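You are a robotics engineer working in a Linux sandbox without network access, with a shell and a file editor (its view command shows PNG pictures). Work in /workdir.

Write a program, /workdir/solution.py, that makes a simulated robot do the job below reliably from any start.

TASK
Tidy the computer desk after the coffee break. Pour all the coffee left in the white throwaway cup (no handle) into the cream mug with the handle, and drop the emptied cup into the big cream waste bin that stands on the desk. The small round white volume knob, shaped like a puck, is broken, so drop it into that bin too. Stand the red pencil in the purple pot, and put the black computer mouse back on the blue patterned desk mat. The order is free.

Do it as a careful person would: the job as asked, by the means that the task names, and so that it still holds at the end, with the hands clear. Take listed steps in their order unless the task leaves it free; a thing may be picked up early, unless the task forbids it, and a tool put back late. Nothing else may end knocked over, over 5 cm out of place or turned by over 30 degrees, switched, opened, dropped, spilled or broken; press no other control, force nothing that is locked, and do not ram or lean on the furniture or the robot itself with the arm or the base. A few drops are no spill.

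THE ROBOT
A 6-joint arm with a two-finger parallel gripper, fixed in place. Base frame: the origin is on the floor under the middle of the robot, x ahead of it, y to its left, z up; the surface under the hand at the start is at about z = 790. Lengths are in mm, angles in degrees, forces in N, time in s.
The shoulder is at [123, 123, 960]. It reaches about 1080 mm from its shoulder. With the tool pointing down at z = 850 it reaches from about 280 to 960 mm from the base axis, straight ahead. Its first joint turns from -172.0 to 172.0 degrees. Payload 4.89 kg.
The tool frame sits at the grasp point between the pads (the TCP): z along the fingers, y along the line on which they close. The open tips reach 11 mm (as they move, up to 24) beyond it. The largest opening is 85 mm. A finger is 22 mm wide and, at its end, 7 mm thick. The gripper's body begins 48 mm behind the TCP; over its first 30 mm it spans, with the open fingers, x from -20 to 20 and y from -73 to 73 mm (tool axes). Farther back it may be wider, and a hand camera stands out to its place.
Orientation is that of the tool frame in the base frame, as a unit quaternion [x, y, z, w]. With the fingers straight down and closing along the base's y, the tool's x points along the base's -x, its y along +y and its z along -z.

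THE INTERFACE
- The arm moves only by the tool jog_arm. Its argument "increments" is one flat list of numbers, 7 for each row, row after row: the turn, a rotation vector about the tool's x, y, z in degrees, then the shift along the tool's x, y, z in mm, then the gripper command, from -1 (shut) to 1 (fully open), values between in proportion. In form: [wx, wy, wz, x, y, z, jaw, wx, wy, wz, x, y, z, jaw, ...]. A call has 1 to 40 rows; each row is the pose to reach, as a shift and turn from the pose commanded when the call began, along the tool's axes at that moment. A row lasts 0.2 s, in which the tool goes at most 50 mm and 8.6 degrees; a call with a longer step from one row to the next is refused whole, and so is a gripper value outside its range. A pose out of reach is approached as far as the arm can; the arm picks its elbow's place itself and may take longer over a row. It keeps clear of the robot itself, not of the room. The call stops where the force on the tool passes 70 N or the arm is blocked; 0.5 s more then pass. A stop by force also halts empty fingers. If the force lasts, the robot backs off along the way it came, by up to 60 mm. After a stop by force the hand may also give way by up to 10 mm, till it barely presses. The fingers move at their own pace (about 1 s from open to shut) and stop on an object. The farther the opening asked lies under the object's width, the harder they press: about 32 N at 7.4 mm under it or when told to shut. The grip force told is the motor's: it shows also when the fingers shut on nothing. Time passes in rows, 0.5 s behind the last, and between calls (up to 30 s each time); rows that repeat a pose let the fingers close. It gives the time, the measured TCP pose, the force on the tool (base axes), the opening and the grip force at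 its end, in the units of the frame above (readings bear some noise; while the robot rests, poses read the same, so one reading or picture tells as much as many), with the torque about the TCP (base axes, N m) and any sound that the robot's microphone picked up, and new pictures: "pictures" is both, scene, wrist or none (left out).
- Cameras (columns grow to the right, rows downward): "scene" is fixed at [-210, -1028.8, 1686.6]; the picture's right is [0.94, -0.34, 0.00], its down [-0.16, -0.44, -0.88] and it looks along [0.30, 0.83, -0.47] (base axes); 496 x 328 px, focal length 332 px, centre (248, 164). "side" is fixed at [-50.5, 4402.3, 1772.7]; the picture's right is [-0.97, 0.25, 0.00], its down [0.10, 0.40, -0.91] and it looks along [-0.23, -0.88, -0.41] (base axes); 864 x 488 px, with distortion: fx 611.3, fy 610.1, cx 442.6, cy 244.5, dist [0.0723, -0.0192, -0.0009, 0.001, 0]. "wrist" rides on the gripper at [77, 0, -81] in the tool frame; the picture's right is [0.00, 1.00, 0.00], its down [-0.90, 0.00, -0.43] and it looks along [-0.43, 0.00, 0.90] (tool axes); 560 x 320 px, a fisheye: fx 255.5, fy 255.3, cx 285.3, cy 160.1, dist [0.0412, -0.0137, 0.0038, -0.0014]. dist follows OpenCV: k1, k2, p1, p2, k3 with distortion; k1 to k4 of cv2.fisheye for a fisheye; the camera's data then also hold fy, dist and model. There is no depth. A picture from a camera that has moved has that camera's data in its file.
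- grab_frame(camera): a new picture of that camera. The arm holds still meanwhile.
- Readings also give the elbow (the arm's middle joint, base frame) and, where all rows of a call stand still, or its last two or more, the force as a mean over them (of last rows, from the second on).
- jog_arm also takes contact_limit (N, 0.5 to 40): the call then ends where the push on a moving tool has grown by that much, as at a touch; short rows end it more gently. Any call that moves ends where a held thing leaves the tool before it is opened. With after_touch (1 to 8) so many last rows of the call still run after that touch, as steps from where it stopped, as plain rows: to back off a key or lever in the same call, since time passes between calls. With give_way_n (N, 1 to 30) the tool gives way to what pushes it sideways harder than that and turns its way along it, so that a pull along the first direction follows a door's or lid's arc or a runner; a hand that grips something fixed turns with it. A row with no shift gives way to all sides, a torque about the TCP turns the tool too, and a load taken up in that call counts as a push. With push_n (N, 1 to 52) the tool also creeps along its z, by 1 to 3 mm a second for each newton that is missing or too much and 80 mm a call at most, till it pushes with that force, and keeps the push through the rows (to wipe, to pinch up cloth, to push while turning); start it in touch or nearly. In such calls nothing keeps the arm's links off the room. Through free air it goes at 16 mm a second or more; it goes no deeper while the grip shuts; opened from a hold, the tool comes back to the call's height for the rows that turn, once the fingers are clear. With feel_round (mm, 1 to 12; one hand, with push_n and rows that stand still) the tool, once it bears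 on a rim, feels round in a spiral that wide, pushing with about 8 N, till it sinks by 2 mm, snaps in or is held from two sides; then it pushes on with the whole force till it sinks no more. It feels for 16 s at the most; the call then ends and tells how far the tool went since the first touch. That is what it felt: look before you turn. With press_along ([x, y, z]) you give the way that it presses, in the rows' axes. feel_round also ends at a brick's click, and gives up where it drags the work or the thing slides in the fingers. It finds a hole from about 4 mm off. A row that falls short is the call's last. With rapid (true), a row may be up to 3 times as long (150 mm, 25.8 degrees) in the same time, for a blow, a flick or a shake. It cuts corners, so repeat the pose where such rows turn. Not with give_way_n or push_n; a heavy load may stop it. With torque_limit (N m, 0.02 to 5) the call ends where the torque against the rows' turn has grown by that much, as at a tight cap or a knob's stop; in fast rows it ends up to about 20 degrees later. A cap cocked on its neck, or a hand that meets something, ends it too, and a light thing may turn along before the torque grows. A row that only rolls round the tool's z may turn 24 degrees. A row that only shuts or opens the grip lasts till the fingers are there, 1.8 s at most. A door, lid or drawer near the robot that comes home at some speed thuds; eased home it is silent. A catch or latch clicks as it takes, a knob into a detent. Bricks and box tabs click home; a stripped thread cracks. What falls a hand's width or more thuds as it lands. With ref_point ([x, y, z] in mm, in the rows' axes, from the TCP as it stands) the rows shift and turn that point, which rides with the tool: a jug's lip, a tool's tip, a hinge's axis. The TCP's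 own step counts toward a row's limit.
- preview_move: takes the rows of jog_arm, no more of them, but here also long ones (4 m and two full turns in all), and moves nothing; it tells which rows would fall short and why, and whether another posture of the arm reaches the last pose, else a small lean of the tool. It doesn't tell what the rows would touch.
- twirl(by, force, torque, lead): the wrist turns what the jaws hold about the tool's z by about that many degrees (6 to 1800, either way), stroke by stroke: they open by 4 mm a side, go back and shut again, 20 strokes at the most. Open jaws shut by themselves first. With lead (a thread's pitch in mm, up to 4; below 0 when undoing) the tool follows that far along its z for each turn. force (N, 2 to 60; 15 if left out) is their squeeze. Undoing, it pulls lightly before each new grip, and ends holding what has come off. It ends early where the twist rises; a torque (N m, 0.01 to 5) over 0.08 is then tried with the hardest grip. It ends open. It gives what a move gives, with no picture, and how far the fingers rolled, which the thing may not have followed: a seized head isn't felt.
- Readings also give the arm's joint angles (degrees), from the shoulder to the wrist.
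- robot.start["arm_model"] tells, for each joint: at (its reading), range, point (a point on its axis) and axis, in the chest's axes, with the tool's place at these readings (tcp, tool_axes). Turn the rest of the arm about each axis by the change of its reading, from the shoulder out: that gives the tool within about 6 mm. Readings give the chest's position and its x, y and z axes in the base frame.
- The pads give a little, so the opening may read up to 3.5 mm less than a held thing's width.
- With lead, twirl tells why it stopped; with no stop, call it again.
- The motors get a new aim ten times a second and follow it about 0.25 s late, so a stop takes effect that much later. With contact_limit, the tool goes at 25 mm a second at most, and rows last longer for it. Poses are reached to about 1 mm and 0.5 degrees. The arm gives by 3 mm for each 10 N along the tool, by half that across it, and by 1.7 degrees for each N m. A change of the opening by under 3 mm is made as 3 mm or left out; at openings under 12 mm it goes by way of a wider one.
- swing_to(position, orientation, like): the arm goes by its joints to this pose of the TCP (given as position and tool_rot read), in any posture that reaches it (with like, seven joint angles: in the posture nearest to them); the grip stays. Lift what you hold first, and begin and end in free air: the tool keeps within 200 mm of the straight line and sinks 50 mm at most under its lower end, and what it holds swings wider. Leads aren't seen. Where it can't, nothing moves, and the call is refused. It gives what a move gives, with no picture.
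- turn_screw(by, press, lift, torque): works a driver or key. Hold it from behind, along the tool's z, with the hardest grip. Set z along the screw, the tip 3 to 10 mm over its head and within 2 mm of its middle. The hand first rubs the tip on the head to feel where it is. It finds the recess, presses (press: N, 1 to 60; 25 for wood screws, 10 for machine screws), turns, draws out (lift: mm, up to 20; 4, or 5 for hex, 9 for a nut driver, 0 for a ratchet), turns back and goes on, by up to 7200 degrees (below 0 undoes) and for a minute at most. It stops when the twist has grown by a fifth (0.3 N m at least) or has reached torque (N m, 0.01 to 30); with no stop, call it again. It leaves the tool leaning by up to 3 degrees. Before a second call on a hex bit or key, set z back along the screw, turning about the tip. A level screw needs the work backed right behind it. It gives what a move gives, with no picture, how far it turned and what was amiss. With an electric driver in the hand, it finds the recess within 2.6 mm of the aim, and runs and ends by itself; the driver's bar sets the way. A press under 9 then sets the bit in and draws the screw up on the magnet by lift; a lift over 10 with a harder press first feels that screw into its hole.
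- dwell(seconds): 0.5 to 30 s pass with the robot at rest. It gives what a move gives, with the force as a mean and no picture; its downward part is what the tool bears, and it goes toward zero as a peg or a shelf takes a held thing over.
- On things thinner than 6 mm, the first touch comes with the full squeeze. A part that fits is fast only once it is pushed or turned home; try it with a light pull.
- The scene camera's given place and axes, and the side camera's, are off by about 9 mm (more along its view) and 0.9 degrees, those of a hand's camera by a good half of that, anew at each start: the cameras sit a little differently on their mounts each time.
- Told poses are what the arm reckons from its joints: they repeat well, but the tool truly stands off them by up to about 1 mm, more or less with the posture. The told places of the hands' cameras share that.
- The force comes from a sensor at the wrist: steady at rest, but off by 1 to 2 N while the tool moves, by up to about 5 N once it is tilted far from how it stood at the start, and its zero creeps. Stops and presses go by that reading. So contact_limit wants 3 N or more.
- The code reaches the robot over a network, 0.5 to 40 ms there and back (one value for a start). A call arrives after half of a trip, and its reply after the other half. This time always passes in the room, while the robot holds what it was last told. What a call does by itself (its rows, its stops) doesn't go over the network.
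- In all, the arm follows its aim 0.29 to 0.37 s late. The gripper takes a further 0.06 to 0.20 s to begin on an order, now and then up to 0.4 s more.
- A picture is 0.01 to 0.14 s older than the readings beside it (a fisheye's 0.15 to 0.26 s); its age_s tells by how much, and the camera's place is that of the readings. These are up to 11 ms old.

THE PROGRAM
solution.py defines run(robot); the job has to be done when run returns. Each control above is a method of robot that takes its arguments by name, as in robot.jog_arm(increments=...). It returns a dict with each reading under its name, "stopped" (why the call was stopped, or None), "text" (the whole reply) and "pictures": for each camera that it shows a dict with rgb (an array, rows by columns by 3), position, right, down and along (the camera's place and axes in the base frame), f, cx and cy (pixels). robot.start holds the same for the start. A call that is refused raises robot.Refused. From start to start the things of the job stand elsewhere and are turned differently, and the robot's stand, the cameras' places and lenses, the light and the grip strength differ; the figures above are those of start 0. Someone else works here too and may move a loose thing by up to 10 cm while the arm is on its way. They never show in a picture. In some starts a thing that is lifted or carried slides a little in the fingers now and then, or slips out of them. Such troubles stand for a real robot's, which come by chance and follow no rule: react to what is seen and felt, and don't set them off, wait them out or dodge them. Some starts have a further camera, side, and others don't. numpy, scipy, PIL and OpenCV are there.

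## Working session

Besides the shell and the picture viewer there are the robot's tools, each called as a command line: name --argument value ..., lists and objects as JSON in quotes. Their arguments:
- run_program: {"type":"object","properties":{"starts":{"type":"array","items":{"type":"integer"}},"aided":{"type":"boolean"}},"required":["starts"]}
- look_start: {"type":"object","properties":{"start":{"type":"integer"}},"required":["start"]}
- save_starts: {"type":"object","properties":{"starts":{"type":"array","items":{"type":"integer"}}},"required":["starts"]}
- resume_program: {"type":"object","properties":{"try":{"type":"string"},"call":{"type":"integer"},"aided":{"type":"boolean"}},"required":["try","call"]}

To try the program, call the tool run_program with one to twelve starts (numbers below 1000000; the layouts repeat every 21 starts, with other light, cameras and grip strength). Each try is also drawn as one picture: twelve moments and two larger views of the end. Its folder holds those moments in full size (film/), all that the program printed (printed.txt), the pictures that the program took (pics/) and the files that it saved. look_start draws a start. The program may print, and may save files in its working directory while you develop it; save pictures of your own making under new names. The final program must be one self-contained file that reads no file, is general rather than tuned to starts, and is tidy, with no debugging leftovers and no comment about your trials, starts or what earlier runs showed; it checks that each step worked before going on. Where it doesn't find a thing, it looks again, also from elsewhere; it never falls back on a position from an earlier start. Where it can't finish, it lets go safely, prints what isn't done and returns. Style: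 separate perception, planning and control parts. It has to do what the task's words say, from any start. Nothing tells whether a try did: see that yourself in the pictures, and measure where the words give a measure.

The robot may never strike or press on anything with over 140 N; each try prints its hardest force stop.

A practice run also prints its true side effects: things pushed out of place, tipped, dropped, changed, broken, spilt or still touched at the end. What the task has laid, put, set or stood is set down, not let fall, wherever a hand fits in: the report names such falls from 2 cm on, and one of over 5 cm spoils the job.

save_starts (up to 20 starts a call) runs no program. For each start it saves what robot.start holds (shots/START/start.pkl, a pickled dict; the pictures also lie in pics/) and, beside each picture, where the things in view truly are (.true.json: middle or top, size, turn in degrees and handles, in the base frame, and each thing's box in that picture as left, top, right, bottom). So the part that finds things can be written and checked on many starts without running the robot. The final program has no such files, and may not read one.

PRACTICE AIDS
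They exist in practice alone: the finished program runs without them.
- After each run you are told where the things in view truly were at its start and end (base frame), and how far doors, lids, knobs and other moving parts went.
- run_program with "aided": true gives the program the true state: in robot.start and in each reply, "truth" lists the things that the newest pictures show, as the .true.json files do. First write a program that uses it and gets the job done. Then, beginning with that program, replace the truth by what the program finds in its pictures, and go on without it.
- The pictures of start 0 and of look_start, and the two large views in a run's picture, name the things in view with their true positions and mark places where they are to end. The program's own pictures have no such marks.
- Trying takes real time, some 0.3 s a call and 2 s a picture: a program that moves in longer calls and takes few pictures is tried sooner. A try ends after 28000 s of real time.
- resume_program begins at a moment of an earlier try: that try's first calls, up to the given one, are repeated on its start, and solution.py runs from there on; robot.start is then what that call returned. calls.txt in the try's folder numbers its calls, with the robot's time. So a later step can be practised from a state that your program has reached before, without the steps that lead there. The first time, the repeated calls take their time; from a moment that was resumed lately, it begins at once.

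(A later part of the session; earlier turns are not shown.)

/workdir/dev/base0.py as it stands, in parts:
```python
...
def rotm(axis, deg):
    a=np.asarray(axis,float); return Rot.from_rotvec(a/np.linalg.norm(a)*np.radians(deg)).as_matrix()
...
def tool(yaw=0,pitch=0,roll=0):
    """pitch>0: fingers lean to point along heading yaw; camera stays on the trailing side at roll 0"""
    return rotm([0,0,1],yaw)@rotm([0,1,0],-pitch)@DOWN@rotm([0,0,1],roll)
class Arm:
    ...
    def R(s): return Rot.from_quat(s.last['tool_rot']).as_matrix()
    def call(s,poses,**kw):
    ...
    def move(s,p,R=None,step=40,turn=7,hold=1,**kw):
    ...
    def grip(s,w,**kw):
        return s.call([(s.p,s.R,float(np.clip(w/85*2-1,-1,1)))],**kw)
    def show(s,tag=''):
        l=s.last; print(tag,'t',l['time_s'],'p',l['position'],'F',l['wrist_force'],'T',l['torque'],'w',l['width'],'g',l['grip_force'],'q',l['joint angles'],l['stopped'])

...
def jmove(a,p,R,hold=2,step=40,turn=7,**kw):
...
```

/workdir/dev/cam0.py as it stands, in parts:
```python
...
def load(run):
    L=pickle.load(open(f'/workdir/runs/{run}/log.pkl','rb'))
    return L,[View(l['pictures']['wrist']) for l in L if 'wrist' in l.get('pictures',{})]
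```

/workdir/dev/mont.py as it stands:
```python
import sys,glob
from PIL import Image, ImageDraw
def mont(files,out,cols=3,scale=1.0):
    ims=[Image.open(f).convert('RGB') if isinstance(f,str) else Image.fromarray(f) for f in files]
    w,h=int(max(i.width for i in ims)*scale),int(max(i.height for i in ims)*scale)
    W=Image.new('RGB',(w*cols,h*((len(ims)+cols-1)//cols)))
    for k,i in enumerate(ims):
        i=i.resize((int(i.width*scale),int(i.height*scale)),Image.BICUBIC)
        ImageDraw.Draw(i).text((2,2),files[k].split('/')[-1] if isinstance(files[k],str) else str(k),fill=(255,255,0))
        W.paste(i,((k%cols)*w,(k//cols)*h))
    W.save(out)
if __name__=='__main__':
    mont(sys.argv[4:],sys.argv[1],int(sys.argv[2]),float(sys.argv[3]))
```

run_program --starts '[0]' --aided true

```text
start 0: the program ran to its end; ended at 57 s after 22 calls; force stops 0; side effects: cup is still touched; picture: runs/008_start0/film.png
truly, at the start (base frame, mm): mixing cup middle [498.0, 266.0, 833.0], turned -177.0 degrees; mug middle [569.0, 92.0, 840.0], turned -87.0 degrees; volume knob middle [559.0, 590.0, 807.0], turned -177.0 degrees; pencil middle [455.0, 484.0, 797.0], turned -87.0 degrees; printed pot top [580.0, 411.0, 797.0], turned -177.0 degrees; fan test stand middle [-909.0, 3494.0, 893.0], turned 0.0 degrees; computer mouse middle [592.0, -306.0, 808.0], turned 70.0 degrees; desk mat middle [565.0, 240.0, 791.0], turned -177.0 degrees
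truly, at the end (base frame, mm): mixing cup middle [560.0, -150.0, 1137.0], turned 161.0 degrees; mug middle [569.0, 92.0, 840.0], turned -87.0 degrees; volume knob middle [559.0, 590.0, 807.0], turned -177.0 degrees; printed pot top [580.0, 411.0, 797.0], turned -177.0 degrees; fan test stand middle [-909.0, 3494.0, 893.0], turned 0.0 degrees; computer mouse middle [592.0, -306.0, 808.0], turned 70.0 degrees; desk mat middle [565.0, 240.0, 791.0], turned -177.0 degrees; monitor middle [924.0, 30.0, 1062.0], turned -90.0 degrees; wrist rest middle [476.0, 54.0, 799.0], turned -177.0 degrees; cream waste bin middle [534.0, -492.0, 908.0], turned 9.0 degrees; desk speaker middle [880.0, -180.0, 850.0], turned -90.0 degrees
': [70.0, 70.0, 80.0], 'yaw': -172.0, 'tilt': 51, 'foot_top_z': [857.0, 978.0]} 0]]
tilt 60 t 31.8 p [548.8, 162.9, 929.8] F [0.4, -0.2, -1.2] T [0.02, 0.05, -0.01] w 61.6 g 8.0 q [4.3, 8.9, 0.0, 113.3, 122.8, 91.9, -105.6] None
[0.21, -0.29, -1.22] {'name': 'mixing cup', 'centre': [546.0, 172.0, 920.0], 'size': [70.0, 70.0, 80.0], 'yaw': -169.0, 'tilt': 61, 'foot_top_z': [861.0, 979.0]} 0]]
tilt 70 t 34.0 p [550.4, 159.0, 932.0] F [0.5, 0.7, -0.8] T [-0.11, 0.06, 0.02] w 61.6 g 8.1 q [-0.7, 8.7, 0.0, 112.7, 118.9, 82.6, -110.8] None
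[0.3, 0.85, -1.15] {'name': 'mixing cup', 'centre': [547.0, 169.0, 923.0], 'size': [70.0, 70.0, 80.0], 'yaw': -166.0, 'tilt': 71, 'foot_top_z': [868.0, 979.0]} 0]]
tilt 80 t 36.3 p [552.0, 154.4, 933.7] F [0.9, 1.0, -0.8] T [-0.1, 0.13, 0.06] w 61.6 g 7.2 q [-5.6, 9.7, 0.0, 111.1, 112.8, 73.7, -116.8] None
[0.89, 1.02, -0.65] {'name': 'mixing cup', 'centre': [548.0, 166.0, 927.0], 'size': [70.0, 70.0, 80.0], 'yaw': -162.0, 'tilt': 81, 'foot_top_z': [876.0, 978.0]} 0]]
tilt 90 t 38.6 p [555.2, 148.8, 935.9] F [1.3, 1.4, -0.7] T [-0.14, 0.19, 0.11] w 61.6 g 8.0 q [-10.0, 11.7, 0.0, 109.2, 105.8, 66.0, -123.3] None
[1.29, 1.21, -0.61] {'name': 'mixing cup', 'centre': [551.0, 161.0, 932.0], 'size': [70.0, 70.0, 80.0], 'yaw': -158.0, 'tilt': 91, 'foot_top_z': [886.0, 978.0]} 0]]
tilt 105 t 41.3 p [556.9, 138.0, 941.8] F [2.2, 1.9, -1.6] T [-0.07, 0.31, 0.26] w 61.6 g 7.6 q [-15.8, 15.5, 0.0, 105.7, 92.7, 56.3, -134.4] None
[2.0, 1.73, -1.4] {'name': 'mixing cup', 'centre': [552.0, 151.0, 941.0], 'size': [70.0, 70.0, 80.0], 'yaw': -153.0, 'tilt': 106, 'foot_top_z': [887.0, 996.0]} 0]]
tilt 120 t 44.0 p [562.5, 127.3, 944.9] F [2.4, 1.8, -0.9] T [-0.06, 0.23, 0.35] w 61.6 g 7.7 q [-20.0, 21.9, 0.0, 100.4, 76.7, 49.4, -147.7] None
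[2.41, 1.71, -0.82] {'name': 'mixing cup', 'centre': [558.0, 140.0, 948.0], 'size': [70.0, 70.0, 80.0], 'yaw': -148.0, 'tilt': 121, 'foot_top_z': [889.0, 1007.0]} 0]]
 t 52.8 p [550.7, 158.0, 955.0] F [-0.9, -2.8, -1.7] T [-0.01, -0.18, 0.26] w 61.6 g 7.5 q [26.5, 20.5, 0.0, 112.7, 121.8, 151.1, -77.1] None
[-0.87, -2.72, -1.67]
{'name': 'cream waste bin', 'top': [534.0, -492.0, 793.0], 'size': [110.0, 110.0], 'yaw': 9.0}
 t 57.4 p [560.1, -149.9, 1151.1] F [0.0, -1.2, -2.0] T [-0.06, -0.01, 0.01] w 61.6 g 7.9 q [-13.0, 0.3, 0.0, 102.4, 115.6, 133.7, -108.3] None
{'name': 'cream waste bin', 'centre': [534.0, -492.0, 908.0], 'size': [206.0, 196.0, 235.0], 'yaw': 9.0, 'tilt': 0, 'foot_top_z': [790.0, 1025.0]}
```

```bash
cd /workdir; cut -c1-170 runs/008_start0/printed.txt | head -36; f=($(ls runs/008_start0/pics/*wrist.png)); python3 dev/mont.py view/a.png 3 1 ${f[@]:1:15}
```

```text
 t 4.9 p [475.6, 326.9, 998.0] F [-1.2, -3.5, -1.6] T [0.03, -0.21, 0.32] w 85.3 g 0.0 q [44.7, 25.5, 0.0, 90.3, 77.5, 143.5, -45.5] None
 t 6.6 p [476.2, 327.4, 877.9] F [-1.3, -2.8, -1.8] T [-0.04, -0.22, 0.3] w 85.3 g 0.0 q [44.6, 34.4, 0.0, 96.4, 92.9, 143.0, -45.8] None
 t 8.7 p [496.8, 268.7, 845.4] F [-1.0, -2.3, -0.6] T [0.06, -0.14, 0.25] w 85.3 g 0.0 q [39.2, 34.4, 0.0, 105.2, 107.8, 146.4, -53.1] None
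w68 t 10.0 p [496.7, 268.7, 845.4] F [-1.2, -2.2, -1.1] T [-0.01, -0.17, 0.27] w 68.4 g 0.1 q [39.3, 34.3, 0.0, 105.6, 108.7, 146.6, -53.8] None
{'name': 'mixing cup', 'centre': [498.0, 266.0, 833.0], 'size': [70.0, 70.0, 80.0], 'yaw': -177.0, 'tilt': 0, 'foot_top_z': [793.0, 873.0]}
w62 t 11.1 p [496.7, 268.8, 845.5] F [-1.2, -2.0, -0.9] T [-0.04, -0.22, 0.28] w 63.7 g 3.6 q [39.3, 34.3, 0.0, 105.6, 108.7, 146.7, -53.7] None
{'name': 'mixing cup', 'centre': [498.0, 266.0, 833.0], 'size': [70.0, 70.0, 80.0], 'yaw': -177.0, 'tilt': 0, 'foot_top_z': [793.0, 873.0]}
w59 t 12.1 p [496.6, 269.0, 845.7] F [-1.3, -1.6, -0.5] T [-0.02, -0.2, 0.28] w 62.6 g 12.2 q [39.3, 34.3, 0.0, 105.6, 108.6, 146.7, -53.7] None
{'name': 'mixing cup', 'centre': [498.0, 266.0, 833.0], 'size': [70.0, 70.0, 80.0], 'yaw': -177.0, 'tilt': 0, 'foot_top_z': [793.0, 873.0]}
time_s: 13.7
position: [496.6, 269.0, 845.7]
tool_rot: [0.703, -0.491, 0.424, 0.293]
wrist_force: [-1.6, -1.4, -0.7]
mean force: [-1.53, -1.52, -0.57]
torque: [-0.06, -0.22, 0.29]
width: 62.6
grip_force: 12.0
joint angles: [39.3, 34.3, 0.0, 105.6, 108.6, 146.7, -53.7]
elbow: [241.0, 157.1, 1311.0]
chest position: [-0.0, -0.0, 960.2]
chest axes: [[1.0, 0.0, 0.0], [0.0, 1.0, 0.0], [0.0, 0.0, 1.0]]
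 t 15.9 p [497.7, 268.5, 874.4] F [-0.5, -2.9, -2.1] T [0.01, -0.13, 0.19] w 61.6 g 7.6 q [39.2, 31.6, 0.0, 104.3, 103.6, 146.7, -53.0] None
[-0.73, -2.93, -2.12] {'name': 'mixing cup', 'centre': [499.0, 264.0, 861.0], 'size': [70.0, 70.0, 80.0], 'yaw': 179.0, 'tilt': 2, 'foot_top_z': [820.0, 903.0]}
 t 21.9 p [550.8, 158.1, 954.1] F [-1.1, -2.7, -1.7] T [0.06, -0.16, 0.26] w 61.6 g 8.3 q [26.6, 20.9, 0.0, 112.3, 120.4, 151.4, -75.8] None
[-1.08, -2.9, -1.83]
tilt 30 t 26.2 p [547.9, 166.5, 933.1] F [-1.0, -1.4, -1.8] T [0.08, -0.18, 0.13] w 61.6 g 8.2 q [18.1, 13.5, 0.0, 113.5, 128.0, 121.8, -92.0] None
[-0.87, -1.17, -1.62] {'name': 'mixing cup', 'centre': [547.0, 169.0, 920.0], 'size': [70.0, 70.0, 80.0], 'yaw': -178.0, 'tilt': 31, 'foot_top_z': [862.0, 978.0]} 0]]
tilt 50 t 29.5 p [548.4, 165.5, 929.0] F [-0.1, -0.7, -1.2] T [0.08, -0.03, 0.01] w 61.6 g 7.8 q [9.2, 9.8, 0.0, 113.7, 125.8, 101.6, -101.3] None
[-0.07, -0.59, -1.24] {'name': 'mixing cup', 'centre': [546.0, 172.0, 918.0], 'size': [70.0, 70.0, 80.0], 'yaw': -172.0, 'tilt': 51, 'foot_top_z': [857.0, 978.0]} 0]]
tilt 60 t 31.8 p [548.8, 162.9, 929.8] F [0.4, -0.2, -1.2] T [0.02, 0.05, -0.01] w 61.6 g 8.0 q [4.3, 8.9, 0.0, 113.3, 122.8, 91.9, -105.6] None
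[0.21, -0.29, -1.22] {'name': 'mixing cup', 'centre': [546.0, 172.0, 920.0], 'size': [70.0, 70.0, 80.0], 'yaw': -169.0, 'tilt': 61, 'foot_top_z': [861.0, 979.0]} 0]]
tilt 70 t 34.0 p [550.4, 159.0, 932.0] F [0.5, 0.7, -0.8] T [-0.11, 0.06, 0.02] w 61.6 g 8.1 q [-0.7, 8.7, 0.0, 112.7, 118.9, 82.6, -110.8] None
[0.3, 0.85, -1.15] {'name': 'mixing cup', 'centre': [547.0, 169.0, 923.0], 'size': [70.0, 70.0, 80.0], 'yaw': -166.0, 'tilt': 71, 'foot_top_z': [868.0, 979.0]} 0]]
tilt 80 t 36.3 p [552.0, 154.4, 933.7] F [0.9, 1.0, -0.8] T [-0.1, 0.13, 0.06] w 61.6 g 7.2 q [-5.6, 9.7, 0.0, 111.1, 112.8, 73.7, -116.8] None
[0.89, 1.02, -0.65] {'name': 'mixing cup', 'centre': [548.0, 166.0, 927.0], 'size': [70.0, 70.0, 80.0], 'yaw': -162.0, 'tilt': 81, 'foot_top_z': [876.0, 978.0]} 0]]
tilt 90 t 38.6 p [555.2, 148.8, 935.9] F [1.3, 1.4, -0.7] T [-0.14, 0.19, 0.11] w 61.6 g 8.0 q [-10.0, 11.7, 0.0, 109.2, 105.8, 66.0, -123.3] None
```

View /workdir/view/a.png

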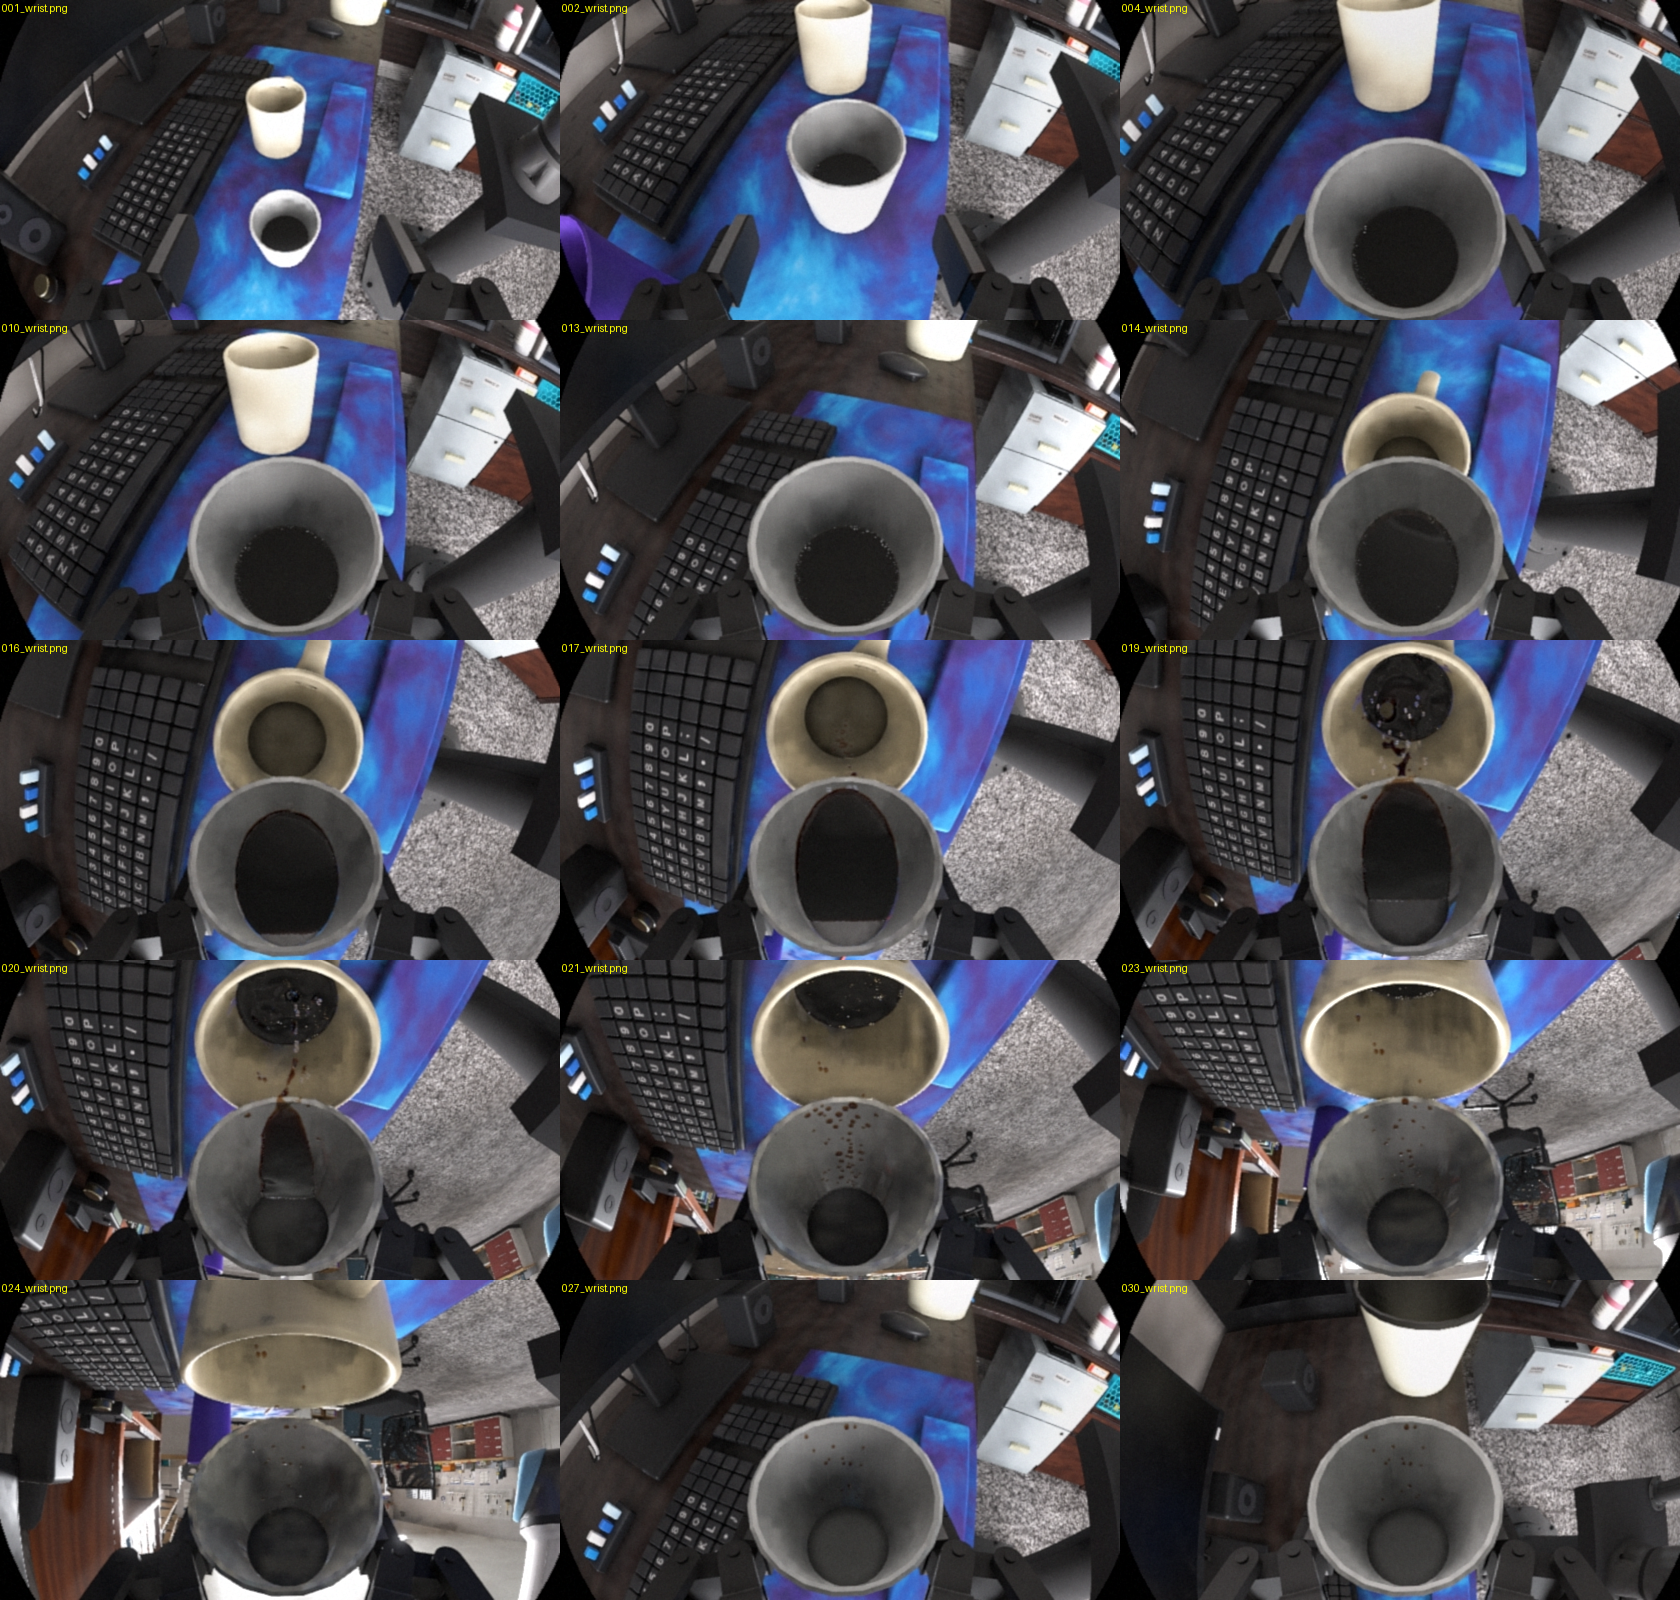

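```bash
cd /workdir; python3 - <<'E'
import pickle, numpy as np
for s in range(40):
    st=pickle.load(open(f'shots/{s}/start.pkl','rb'))
    p=st['pictures']['scene']; w=st['pictures']['wrist']
    print(s,p['position'],p['along'],round(p['f']),p['rgb'].shape,p.get('model'),'| wrist',w['rgb'].shape,w['f'],w['cx'],w['cy'],w.get('model'), st['chest position'], st['tool_rot'])
E
```

```text
0 [ -210.  -1028.8  1686.6] [ 0.3039  0.8273 -0.4725] 332 (328, 496, 3) None | wrist (320, 560, 3) 255.5 285.3 160.1 fisheye [-0.0, -0.0, 960.2] [0.001, 1.0, 0.0, -0.001]
1 [ 418.7 -931.5 1925.4] [ 0.0052  0.7221 -0.6917] 217 (328, 496, 3) None | wrist (320, 560, 3) 255.5 285.3 160.1 fisheye [-0.1, 0.2, 960.1] [0.001, 1.0, 0.0, 0.0]
2 [ 957.4 -665.8 1627. ] [-0.4975  0.6546 -0.5692] 272 (328, 496, 3) None | wrist (320, 560, 3) 255.5 285.3 160.1 fisheye [0.1, 0.2, 960.0] [0.0, 1.0, -0.001, 0.0]
3 [ 378.9 -986.9 1910.2] [-0.0013  0.7286 -0.6849] 219 (328, 496, 3) None | wrist (320, 560, 3) 255.5 285.3 160.1 fisheye [-0.2, -0.1, 960.1] [0.0, 1.0, 0.0, 0.0]
4 [-2770.4  2380.3  2181. ] [ 0.8884 -0.0928 -0.4497] 286 (328, 496, 3) None | wrist (320, 560, 3) 255.5 285.3 160.1 fisheye [0.1, 0.0, 960.1] [0.0, 1.0, 0.0, 0.0]
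5 [  253.9 -1000.7  1863.9] [ 0.0799  0.7457 -0.6614] 232 (328, 496, 3) None | wrist (320, 560, 3) 255.5 285.3 160.1 fisheye [-0.1, -0.1, 960.1] [0.001, 1.0, 0.0, 0.0]
6 [ -28.4 4232.  2166.5] [-0.2119 -0.8    -0.5612] 336 (328, 496, 3) None | wrist (320, 560, 3) 255.5 285.3 160.1 fisheye [0.0, -0.0, 960.1] [0.0, 1.0, 0.0, 0.0]
7 [ 601.2 -870.5 1908.2] [-0.1268  0.7037 -0.6991] 207 (328, 496, 3) None | wrist (320, 560, 3) 255.5 285.3 160.1 fisheye [0.0, -0.1, 960.2] [0.0, 1.0, 0.0, 0.001]
8 [-1557.9  4073.5  1812.7] [ 0.5583 -0.6914 -0.4586] 340 (328, 496, 3) None | wrist (320, 560, 3) 255.5 285.3 160.1 fisheye [0.2, 0.0, 960.1] [0.0, 1.0, 0.0, 0.001]
9 [ 927.9 -780.3 1999.5] [-0.2674  0.6519 -0.7096] 208 (328, 496, 3) None | wrist (320, 560, 3) 255.5 285.3 160.1 fisheye [-0.1, -0.0, 960.1] [0.001, 1.0, 0.0, 0.0]
10 [ 656.9 -772.2 1978.2] [-0.1468  0.674  -0.724 ] 200 (328, 496, 3) None | wrist (320, 560, 3) 255.5 285.3 160.1 fisheye [0.1, 0.2, 960.0] [0.001, 1.0, -0.001, 0.001]
11 [  696.6 -1011.6  1620.7] [-0.1828  0.779  -0.5998] 242 (328, 496, 3) None | wrist (320, 560, 3) 255.5 285.3 160.1 fisheye [0.1, -0.1, 960.0] [0.001, 1.0, 0.001, 0.0]
12 [ -207.9 -1008.8  1906. ] [ 0.2642  0.7335 -0.6262] 277 (328, 496, 3) None | wrist (320, 560, 3) 255.5 285.3 160.1 fisheye [-0.1, -0.2, 960.0] [0.001, 1.0, 0.0, 0.002]
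13 [  471.8 -1007.4  1484.1] [-0.0327  0.8494 -0.5267] 282 (328, 496, 3) None | wrist (320, 560, 3) 255.5 285.3 160.1 fisheye [0.1, -0.1, 959.9] [0.001, 1.0, 0.0, 0.0]
14 [-2735.7  2341.3  2165. ] [ 0.8875 -0.0757 -0.4545] 284 (328, 496, 3) None | wrist (320, 560, 3) 255.5 285.3 160.1 fisheye [-0.1, 0.0, 959.9] [0.0, 1.0, 0.0, 0.001]
15 [  829.5 -1221.2  1907.3] [-0.1911  0.7971 -0.5728] 296 (328, 496, 3) None | wrist (320, 560, 3) 255.5 285.3 160.1 fisheye [0.2, 0.0, 960.0] [0.001, 1.0, -0.001, 0.001]
16 [  591.3 -1274.8  1834.5] [-0.1332  0.8275 -0.5455] 312 (328, 496, 3) None | wrist (320, 560, 3) 255.5 285.3 160.1 fisheye [-0.1, 0.1, 960.1] [0.0, 1.0, 0.0, 0.0]
17 [-1867.7  4254.2  1979. ] [ 0.5946 -0.6834 -0.4236] 436 (328, 496, 3) None | wrist (320, 560, 3) 255.5 285.3 160.1 fisheye [-0.1, -0.1, 960.1] [0.001, 1.0, 0.0, 0.0]
18 [  224.3 -1018.1  1757.8] [ 0.1034  0.8407 -0.5315] 332 (328, 496, 3) None | wrist (320, 560, 3) 255.5 285.3 160.1 fisheye [0.0, -0.0, 960.0] [0.001, 1.0, 0.0, 0.001]
19 [ 634.2 -814.9 2006.3] [-0.1031  0.6868 -0.7195] 204 (328, 496, 3) None | wrist (320, 560, 3) 255.5 285.3 160.1 fisheye [-0.2, -0.0, 960.0] [0.0, 1.0, 0.0, 0.0]
20 [ 939.7 -870.6 1471.4] [-0.5024  0.7689 -0.3955] 438 (328, 496, 3) None | wrist (320, 560, 3) 255.5 285.3 160.1 fisheye [0.1, -0.1, 959.9] [0.0, 1.0, 0.0, 0.0]
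21 [ 784.3 -886.9 1577.4] [-0.2505  0.7754 -0.5796] 251 (328, 496, 3) None | wrist (320, 560, 3) 255.5 285.3 160.1 fisheye [-0.0, 0.1, 960.0] [0.0, 1.0, 0.0, 0.0]
22 [-2011.6  4143.2  1848.2] [ 0.6689 -0.6452 -0.3692] 451 (328, 496, 3) None | wrist (320, 560, 3) 255.5 285.3 160.1 fisheye [-0.1, 0.3, 959.8] [0.0, 1.0, 0.0, 0.0]
23 [ 849.7 -597.  1952.9] [-0.3551  0.6249 -0.6952] 218 (328, 496, 3) None | wrist (320, 560, 3) 255.5 285.3 160.1 fisheye [0.0, -0.0, 960.0] [0.0, 1.0, 0.0, 0.0]
24 [ 705.1 -987.8 1603.1] [-0.154   0.7899 -0.5936] 245 (328, 496, 3) None | wrist (320, 560, 3) 255.5 285.3 160.1 fisheye [0.2, 0.1, 960.1] [0.0, 1.0, 0.0, 0.0]
25 [ 221.9  641.9 1525.8] [ 0.1504 -0.6312 -0.7609] 166 (328, 496, 3) None | wrist (320, 560, 3) 255.5 285.3 160.1 fisheye [0.2, -0.1, 960.0] [-0.001, 1.0, 0.001, 0.0]
26 [ 541.3 -918.1 1977.1] [-0.075   0.6996 -0.7106] 207 (328, 496, 3) None | wrist (320, 560, 3) 255.5 285.3 160.1 fisheye [-0.0, 0.0, 959.9] [0.0, 1.0, 0.0, -0.001]
27 [ -43.4 4760.2 1794.2] [-0.1754 -0.9253 -0.3363] 451 (328, 496, 3) None | wrist (320, 560, 3) 255.5 285.3 160.1 fisheye [0.0, -0.0, 959.8] [-0.002, 1.0, -0.001, 0.001]
28 [ 694.1 -805.8 1988.8] [-0.1639  0.6845 -0.7104] 208 (328, 496, 3) None | wrist (320, 560, 3) 255.5 285.3 160.1 fisheye [0.2, -0.1, 960.2] [0.001, 1.0, 0.0, 0.001]
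29 [ 487.7 -817.4 1977.5] [-0.0689  0.6959 -0.7148] 205 (328, 496, 3) None | wrist (320, 560, 3) 255.5 285.3 160.1 fisheye [0.0, 0.0, 960.1] [0.0, 1.0, 0.0, 0.001]
30 [  217.5 -1018.7  1875.2] [ 0.1024  0.7446 -0.6596] 236 (328, 496, 3) None | wrist (320, 560, 3) 255.5 285.3 160.1 fisheye [-0.1, -0.1, 960.1] [0.001, 1.0, -0.001, 0.0]
31 [ 183.5 -952.8 1812.6] [ 0.073   0.7604 -0.6454] 240 (328, 496, 3) None | wrist (320, 560, 3) 255.5 285.3 160.1 fisheye [-0.0, -0.1, 959.9] [0.001, 1.0, 0.0, 0.001]
32 [ 879.4 -954.5 1569.9] [-0.2998  0.8191 -0.4891] 332 (328, 496, 3) None | wrist (320, 560, 3) 255.5 285.3 160.1 fisheye [0.0, 0.1, 960.1] [0.0, 1.0, 0.001, 0.0]
33 [ 299.8 -994.6 1818.9] [ 0.0396  0.7595 -0.6493] 234 (328, 496, 3) None | wrist (320, 560, 3) 255.5 285.3 160.1 fisheye [-0.0, -0.0, 960.0] [0.0, 1.0, 0.0, 0.0]
34 [ 438.5 -950.1 1726.5] [-0.0254  0.7764 -0.6297] 235 (328, 496, 3) None | wrist (320, 560, 3) 255.5 285.3 160.1 fisheye [-0.1, -0.1, 959.9] [0.0, 1.0, 0.0, 0.0]
35 [ 223.3 -492.3 1525.8] [ 0.2531  0.5999 -0.759 ] 183 (328, 496, 3) None | wrist (320, 560, 3) 255.5 285.3 160.1 fisheye [-0.1, 0.0, 959.7] [0.002, 1.0, -0.001, 0.0]
36 [  330.6 -1015.8  1820.6] [ 0.0271  0.7608 -0.6485] 234 (328, 496, 3) None | wrist (320, 560, 3) 255.5 285.3 160.1 fisheye [0.0, -0.1, 960.0] [0.001, 1.0, 0.001, 0.0]
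37 [ 833.1 -747.2 1975.9] [-0.2692  0.6567 -0.7044] 210 (328, 496, 3) None | wrist (320, 560, 3) 255.5 285.3 160.1 fisheye [-0.0, -0.0, 959.9] [0.0, 1.0, -0.001, 0.0]
38 [-627.4 4791.6 1686. ] [ 0.0352 -0.9469 -0.3197] 451 (328, 496, 3) None | wrist (320, 560, 3) 255.5 285.3 160.1 fisheye [0.1, 0.0, 959.9] [0.001, 1.0, 0.0, 0.001]
39 [ 642.4 -854.9 1959.4] [-0.1187  0.6919 -0.7122] 203 (328, 496, 3) None | wrist (320, 560, 3) 255.5 285.3 160.1 fisheye [0.0, -0.2, 959.8] [0.0, 1.0, -0.002, 0.0]
```

```bash
cd /workdir; cat > dev/ex4.py <<'E'
def run(robot):
    a=Arm(robot)
    jmove(a,[620,-380,1200],tool(-50,0),pictures='scene')
    jmove(a,[620,-380,1200],tool(30,0),pictures='scene')
    a.grip(30,pictures='both')
    a.grip(0,pictures='both'); a.show()
    a.grip(60,pictures='both'); a.grip(45,pictures='wrist'); a.grip(15,pictures='wrist'); a.grip(8,pictures='wrist'); a.show()
    jmove(a,[620,-380,1200],tool(-150,0),pictures='scene')
    pickle.dump([robot.start]+a.log,open('log.pkl','wb'))
E
cat dev/base0.py dev/ex4.py > solution.py
```

```text
(no output)
```

run_program --starts '[20]'

```text
start 20: the program ran to its end; ended at 22 s after 9 calls; force stops 0; side effects: none; picture: runs/009_start20/film.png
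truly, at the start (base frame, mm): mixing cup middle [480.0, 210.0, 833.0], turned 180.0 degrees; mug middle [540.0, 32.0, 840.0], turned -90.0 degrees; volume knob middle [560.0, 530.0, 807.0], turned 180.0 degrees; pencil middle [450.0, 430.0, 797.0], turned -90.0 degrees; printed pot top [570.0, 350.0, 797.0], turned 180.0 degrees; fan test stand middle [-959.0, 3494.0, 893.0], turned 0.0 degrees; computer mouse middle [442.0, -296.0, 808.0], turned 117.0 degrees; desk mat middle [545.0, 180.0, 791.0], turned 180.0 degrees; monitor middle [874.0, 30.0, 1062.0], turned -90.0 degrees; wrist rest middle [445.0, 0.0, 799.0], turned 180.0 degrees
truly, at the end (base frame, mm): mixing cup middle [480.0, 210.0, 833.0], turned 180.0 degrees; mug middle [540.0, 32.0, 840.0], turned -90.0 degrees; volume knob middle [560.0, 530.0, 807.0], turned 180.0 degrees; pencil middle [450.0, 430.0, 797.0], turned -90.0 degrees; printed pot top [570.0, 350.0, 797.0], turned 180.0 degrees; fan test stand middle [-959.0, 3494.0, 893.0], turned 0.0 degrees; computer mouse middle [442.0, -296.0, 808.0], turned 117.0 degrees; desk mat middle [545.0, 180.0, 791.0], turned 180.0 degrees; computer power switch middle [690.0, -720.0, 1288.0], turned to -0.0 degrees (shut 0.0, open 44.0); cream waste bin middle [485.0, -540.0, 908.0], turned -161.0 degrees; desk speaker middle [740.0, -420.0, 850.0], turned -90.0 degrees; top computer fan middle [735.0, -785.0, 1176.0], turned to 0.0 degrees (shut 0.0, open 360.0); middle computer fan middle [735.0, -785.0, 1048.0], turned to 0.0 degrees (shut 0.0, open 360.0)
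truly, parts that move: computer power switch turns from 0 (shut) to 44 (open) degrees: -0 at the start, -0 to -0 on the way, -0 at the end; top computer fan turns from 0 (shut) to 360 (open) degrees: 0 at the start, 0 to 0 on the way, 0 at the end; middle computer fan turns from 0 (shut) to 360 (open) degrees: 0 at the start, 0 to 0 on the way, 0 at the end
 t 10.2 p [619.6, -380.1, 1200.1] F [-0.4, -0.6, -0.3] T [0.08, -0.07, 0.02] w 0.0 g 31.0 q [-45.6, 25.6, 0.0, 49.8, 75.4, 90.0, -75.5] None
 t 15.8 p [619.6, -380.1, 1200.1] F [-0.4, -0.6, -0.1] T [0.08, -0.06, 0.02] w 8.5 g 0.0 q [-45.6, 25.6, 0.0, 49.8, 75.4, 90.0, -75.5] None
```

```bash
cd /workdir; cat > dev/t.py <<'E'
import sys,time; sys.path.insert(0,'dev')
from cam0 import *
from mont import mont
L=pickle.load(open('runs/009_start20/log.pkl','rb'))
out=[]
for l in L[1:]:
    if 'scene' not in l['pictures']: continue
    c=l['pictures']['scene']; p=np.array(l['position']); R=Rot.from_quat(l['tool_rot']).as_matrix()
    def pr(P):
        C=(P-c['position'])@np.c_[c['right'],c['down'],c['along']]; return C[...,:2]/C[...,2:]*c['f']+[c['cx'],c['cy']]
    m=pr(p-130*R[:,2]); S=560; s=2.2
    M=np.array([[s,0,S/2-s*m[0]],[0,s,S/2-s*m[1]]])
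    im=cv2.warpAffine((255*(c['rgb']/255.)**0.55).astype(np.uint8),M,(S,S),flags=cv2.INTER_CUBIC)
    for t in [(0,0,0),(0,0,-48),(0,0,-78),(0,0,-142),(0,0,-242),(77,0,-81),(0,73,-63),(0,-73,-63)]:
        u=pr(p+R@t)*s+M[:,2]; cv2.circle(im,(int(u[0]),int(u[1])),2,(0,255,0),-1)
    print('mm/px',np.linalg.norm(p-130*R[:,2]-c['position'])/c['f']/s)
    out.append(im)
mont(out,'view/a.png',3)
mont([ (255*(l['pictures']['wrist']['rgb']/255.)**0.6).astype(np.uint8) for l in L if 'wrist' in l['pictures']][1:],'view/b.png',3)
E
python3 dev/t.py
```

```text
mm/px 0.6250210404593746
mm/px 0.6256998039206362
mm/px 0.6256998039206362
mm/px 0.6256998039206362
mm/px 0.6256998039206362
mm/px 0.6251538080232514
```

View /workdir/view/a.png

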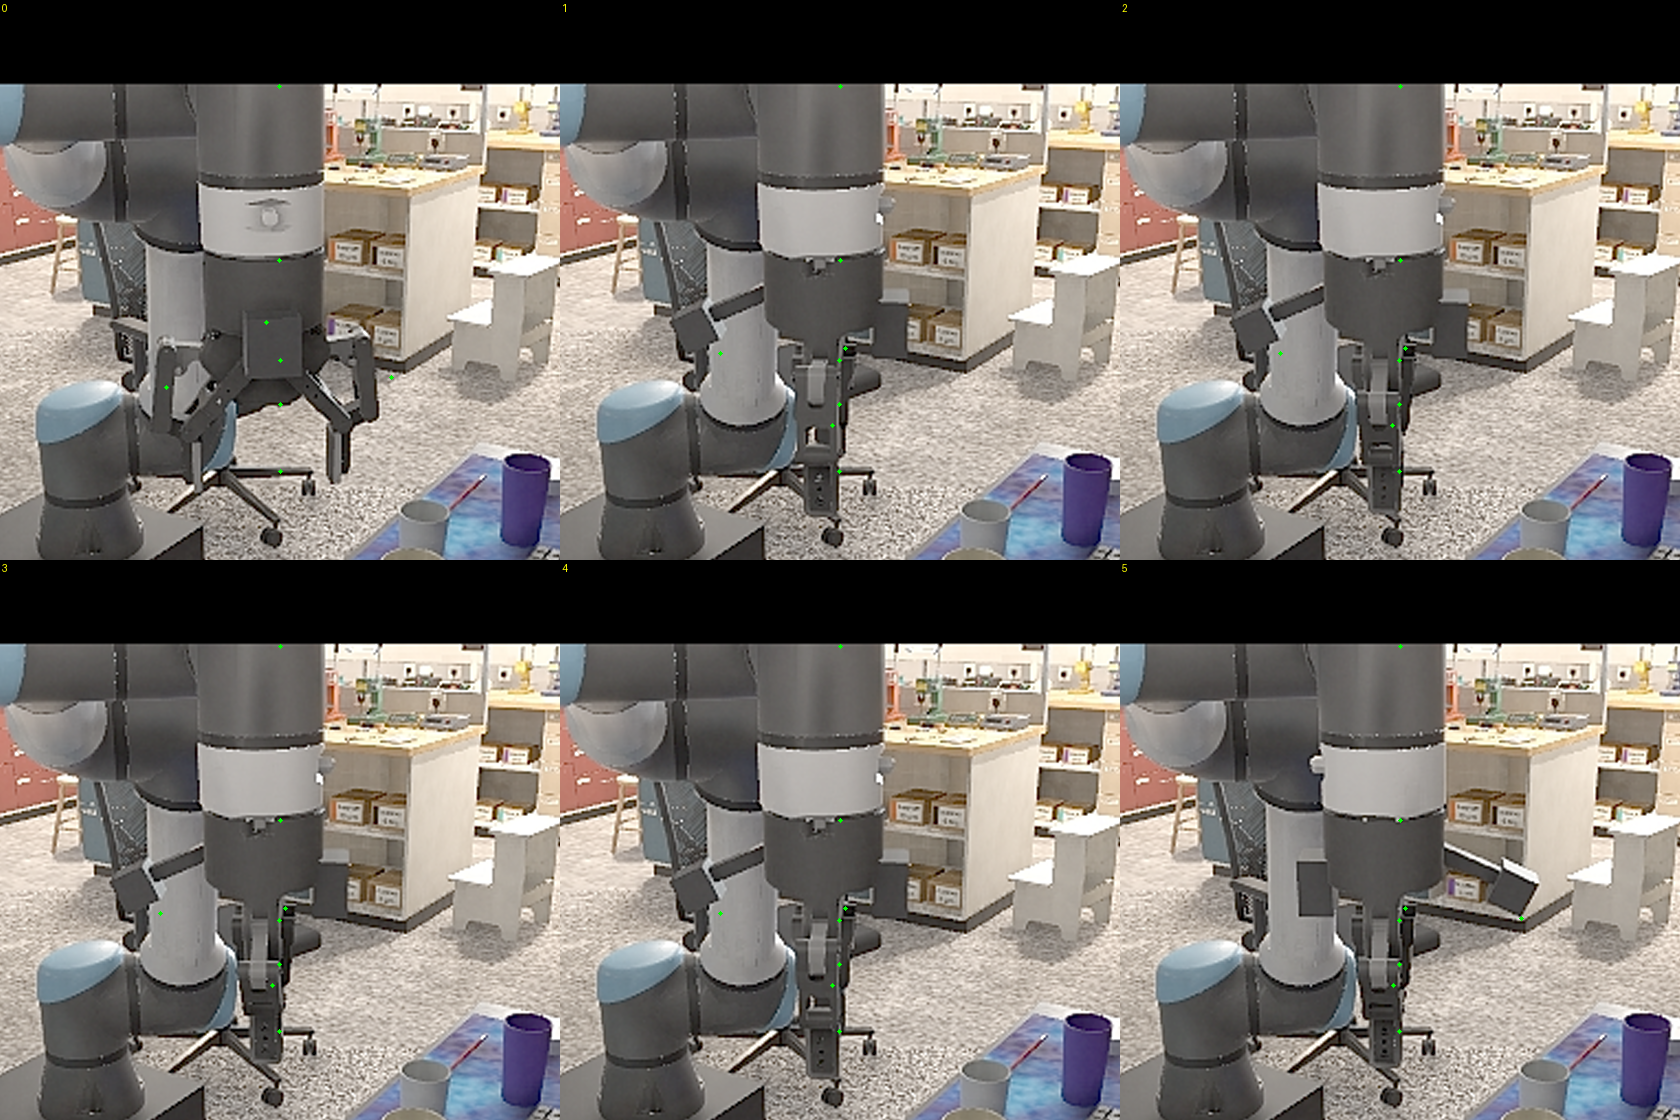

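View /workdir/view/b.png

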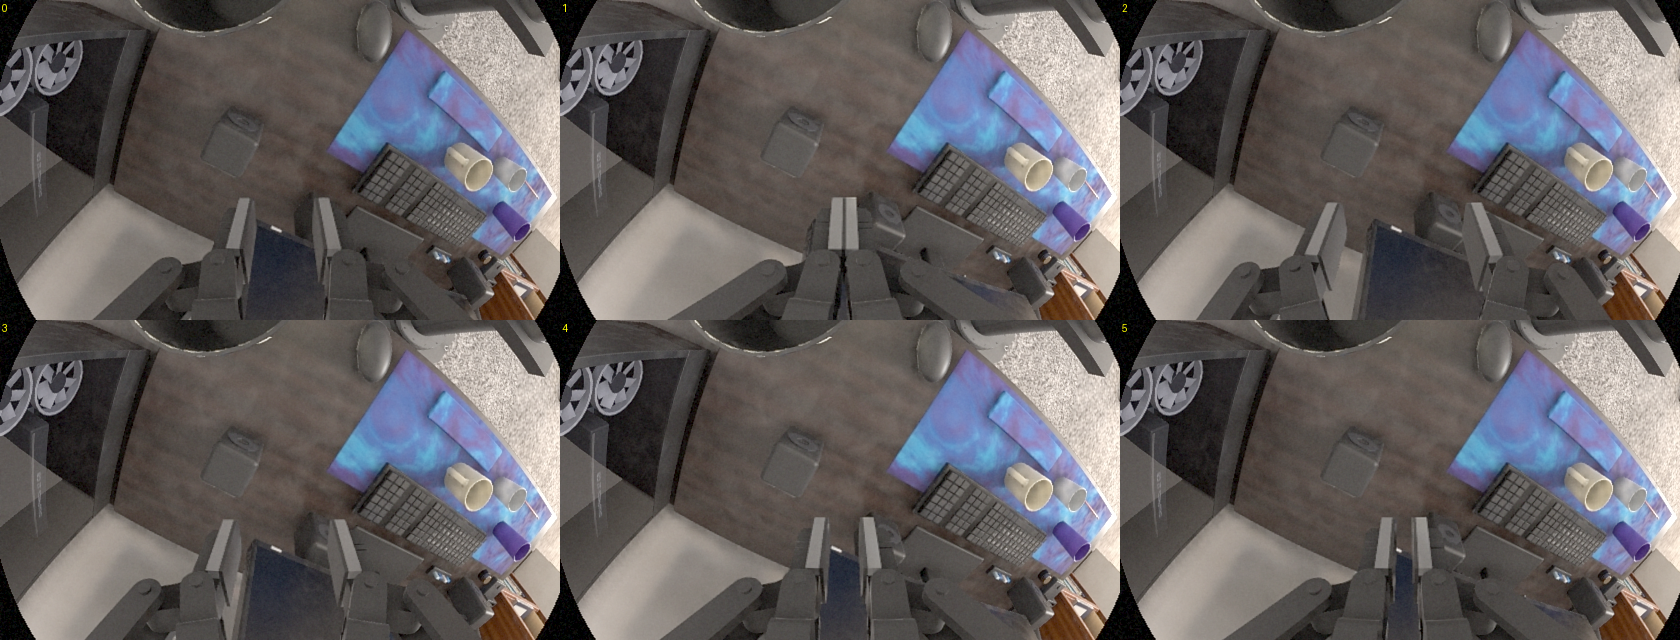

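```bash
cd /workdir; cat > dev/ex5.py <<'E'
NAMES=['mixing cup','mug','volume knob','pencil','printed pot','computer mouse','cream waste bin']
K={}
def upd(a,tag=''):
    l=a.last
    for t in l.get('truth',[]):
        if t['name'] in NAMES+['desk mat']:
            c=np.array(t.get('centre',t.get('top'))); o=K.get(t['name'])
            if o is not None and (np.linalg.norm((c-o['c'])[:2])>2 or abs(t.get('tilt',0)-o.get('tilt',0))>2):
                print(f"   [{tag}] {t['name']} {c} yaw {t['yaw']} tilt {t.get('tilt')}  rel {np.round(a.R.T@(c-a.p),1)}")
            K[t['name']]=dict(t,c=c)
def hv(d): return np.array([np.cos(np.radians(d)),np.sin(np.radians(d)),0])
def tip(w): return 11+13*(1-(w/85)**2.6)
def run(robot):
    a=Arm(robot); upd(a)
    def J(tag,p,R,pic='wrist',**kw):
        jmove(a,p,R,pictures=pic,**kw); S(tag)
    def M(tag,p,R=None,pic='wrist',hold=2,**kw):
        a.move(p,R,pictures=pic,hold=hold,**kw); S(tag)
    def S(tag):
        l=a.last; print(tag,l['time_s'],l['position'],'w',l['width'],'g',l['grip_force'],l['stopped'] or '', [x for x in l if x not in robot.start and x not in('mean force',"joints allow a turn about the tool's z of")]); upd(a,tag)
    def near(name,f):
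        for k in range(3):
            c=K[name]['c'].copy(); f()
            if np.linalg.norm((K[name]['c']-c)[:2])<3: return
    def drop(R):
        b=K['cream waste bin']['c']
        M('up',[a.p[0],a.p[1],1000]); J('tobin',[b[0],b[1]+200,1130],R)
        b=K['cream waste bin']['c']
        M('over',[b[0],b[1],1120]); M('in',[b[0],b[1],1020],pic=None); a.grip(85); S('open'); M('out',[b[0],b[1],1150])
        J('lookbin',[b[0],b[1]-60,1180],tool(-90,-15,180))
        J('back',[b[0],b[1]+250,1180],tool(-90,0,180),pic=None)
    try:
        J('s1',[520,-380,1200],tool(90,-10)); J('s2',[520,-250,1200],tool(0,-15));J('s3',[520,100,1150],tool(0,-15));J('s4',[520,400,1150],tool(0,-15));J('s5',[520,330,1150],tool(-90,-15))
        psi,al=-72,28
        R=tool(psi,90-al,180); fw=hv(psi); side=np.cross(Z,fw)
        G=lambda: np.array([*K['mixing cup']['c'][:2],845.])-3*fw
        near('mixing cup',lambda:J('cup look',G()-60*R[:,2]+120*Z,R))
        near('mixing cup',lambda:M('cup pre',G()-60*R[:,2],R))
        g=G(); M('cup at',g,R,step=15); a.grip(58); S('grip')
        M('lift',g+30*Z,R,step=8)
        lt=R.T@(np.array([*K['mixing cup']['c'][:2],873])+35*fw-g)
        def pose(th):
            m=K['mug']; mug=m['c']-19*hv(m['yaw']); mug[2]=888
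            Rt=rotm(side,th)@R
            return mug-12*fw+(10+min(85,27/np.tan(np.radians(min(th+4,90)))))*Z-Rt@lt,Rt
        p,_=pose(0); M('lift2',[g[0],g[1],p[2]],R,step=12); M('carry',p,R,step=12)
        th=0
        for t1 in (36,80,114):
            a.call([pose(t) for t in np.arange(th+2,t1+.1,2)]+[pose(t1)]*3,pictures='wrist'); th=t1; S(f'tilt {t1}')
        a.call([pose(t) for t in np.arange(110,29,-5)]+[pose(30)]*2,pictures='wrist'); S('back')
        drop(tool(-90,30,180))
        # knob
        R=tool(-20,0); G=lambda: np.array([*K['volume knob']['c'][:2],816.])
        a.grip(65)
        near('volume knob',lambda:J('knob look',G()+170*Z,R)); near('volume knob',lambda:M('knob pre',G()+60*Z,R))
        M('knob at',G(),R,step=10,contact_limit=8); a.grip(0); S('grip'); M('lift',G()+40*Z,step=10)
        drop(tool(-90,0,180))
        # pencil
        be=40; a.grip(24)
        def PG():
            t=K['pencil']; fw=hv(t['yaw']); R=tool(t['yaw'],90-be,180)
            corner=np.array([*t['c'][:2],793.])-54*fw
            return corner-R@np.array([-11,0,24.]),R
        near('pencil',lambda:J('pen look',PG()[0]+150*Z,PG()[1])); near('pencil',lambda:M('pen pre',PG()[0]+40*Z,PG()[1]))
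        g,R=PG(); M('pen 6',g+6*Z,R,step=10,pic=None); M('pen touch',g-5*Z,R,step=1,contact_limit=4,pic=None); print('touch at',a.p-g,a.last['wrist_force'])
        M('ease',g+0.5*Z,R,pic=None); print(a.p-g,a.last['wrist_force']); a.grip(0,pictures='wrist'); S('grip')
        t=K['pencil']; fw=hv(t['yaw']); tipT=a.R.T@(t['c']+86*fw-a.p)
        M('lift',g+30*Z,step=8); M('lift2',g+200*Z)
        R=tool(60,be,0)
        def over(h): return np.array([*K['printed pot']['c'][:2],h])-R@tipT
        J('turn',over(960),R); M('above',over(925),R); M('ins',over(815),R,step=10,contact_limit=6); M('floor',over(790),R,step=1.5,contact_limit=3.5); print('touch',a.p+a.R@tipT)
        a.grip(30,pictures='wrist'); S('open'); M('away',a.p-70*R[:,2]); M('up',a.p+100*Z); a.grip(85)
        # mouse
        def MG():
            t=K['computer mouse']; y=(t['yaw']+90+90+30)%180-90-30
            return np.array([*t['c'][:2],811.]),tool(y,0)
        J('via',[500,0,1100],tool(0,0),pic=None)
        near('computer mouse',lambda:J('m look',MG()[0]+260*Z,MG()[1])); near('computer mouse',lambda:M('m pre',MG()[0]+70*Z,MG()[1]))
        g,R=MG(); M('m at',g,R,step=10,contact_limit=8); a.grip(0); S('grip'); M('lift',g+40*Z,step=10)
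        m=K['desk mat']; q=m['c']+hv(m['yaw']+90)*360; q[2]=814
        J('m carry',q+40*Z,tool(0,0)); M('m down',q-10*Z,step=2,contact_limit=4); a.grip(85); S('open'); M('up',q+150*Z)
        J('end',[520,100,1150],tool(0,-15))
    finally:
        pickle.dump([robot.start]+a.log,open('log.pkl','wb'))
E
cat dev/base0.py dev/ex5.py > solution.py
```

```text
(no output)
```

run_program --starts '[1]' --aided true

```text
start 1: the simulator could not run this start; take another
```

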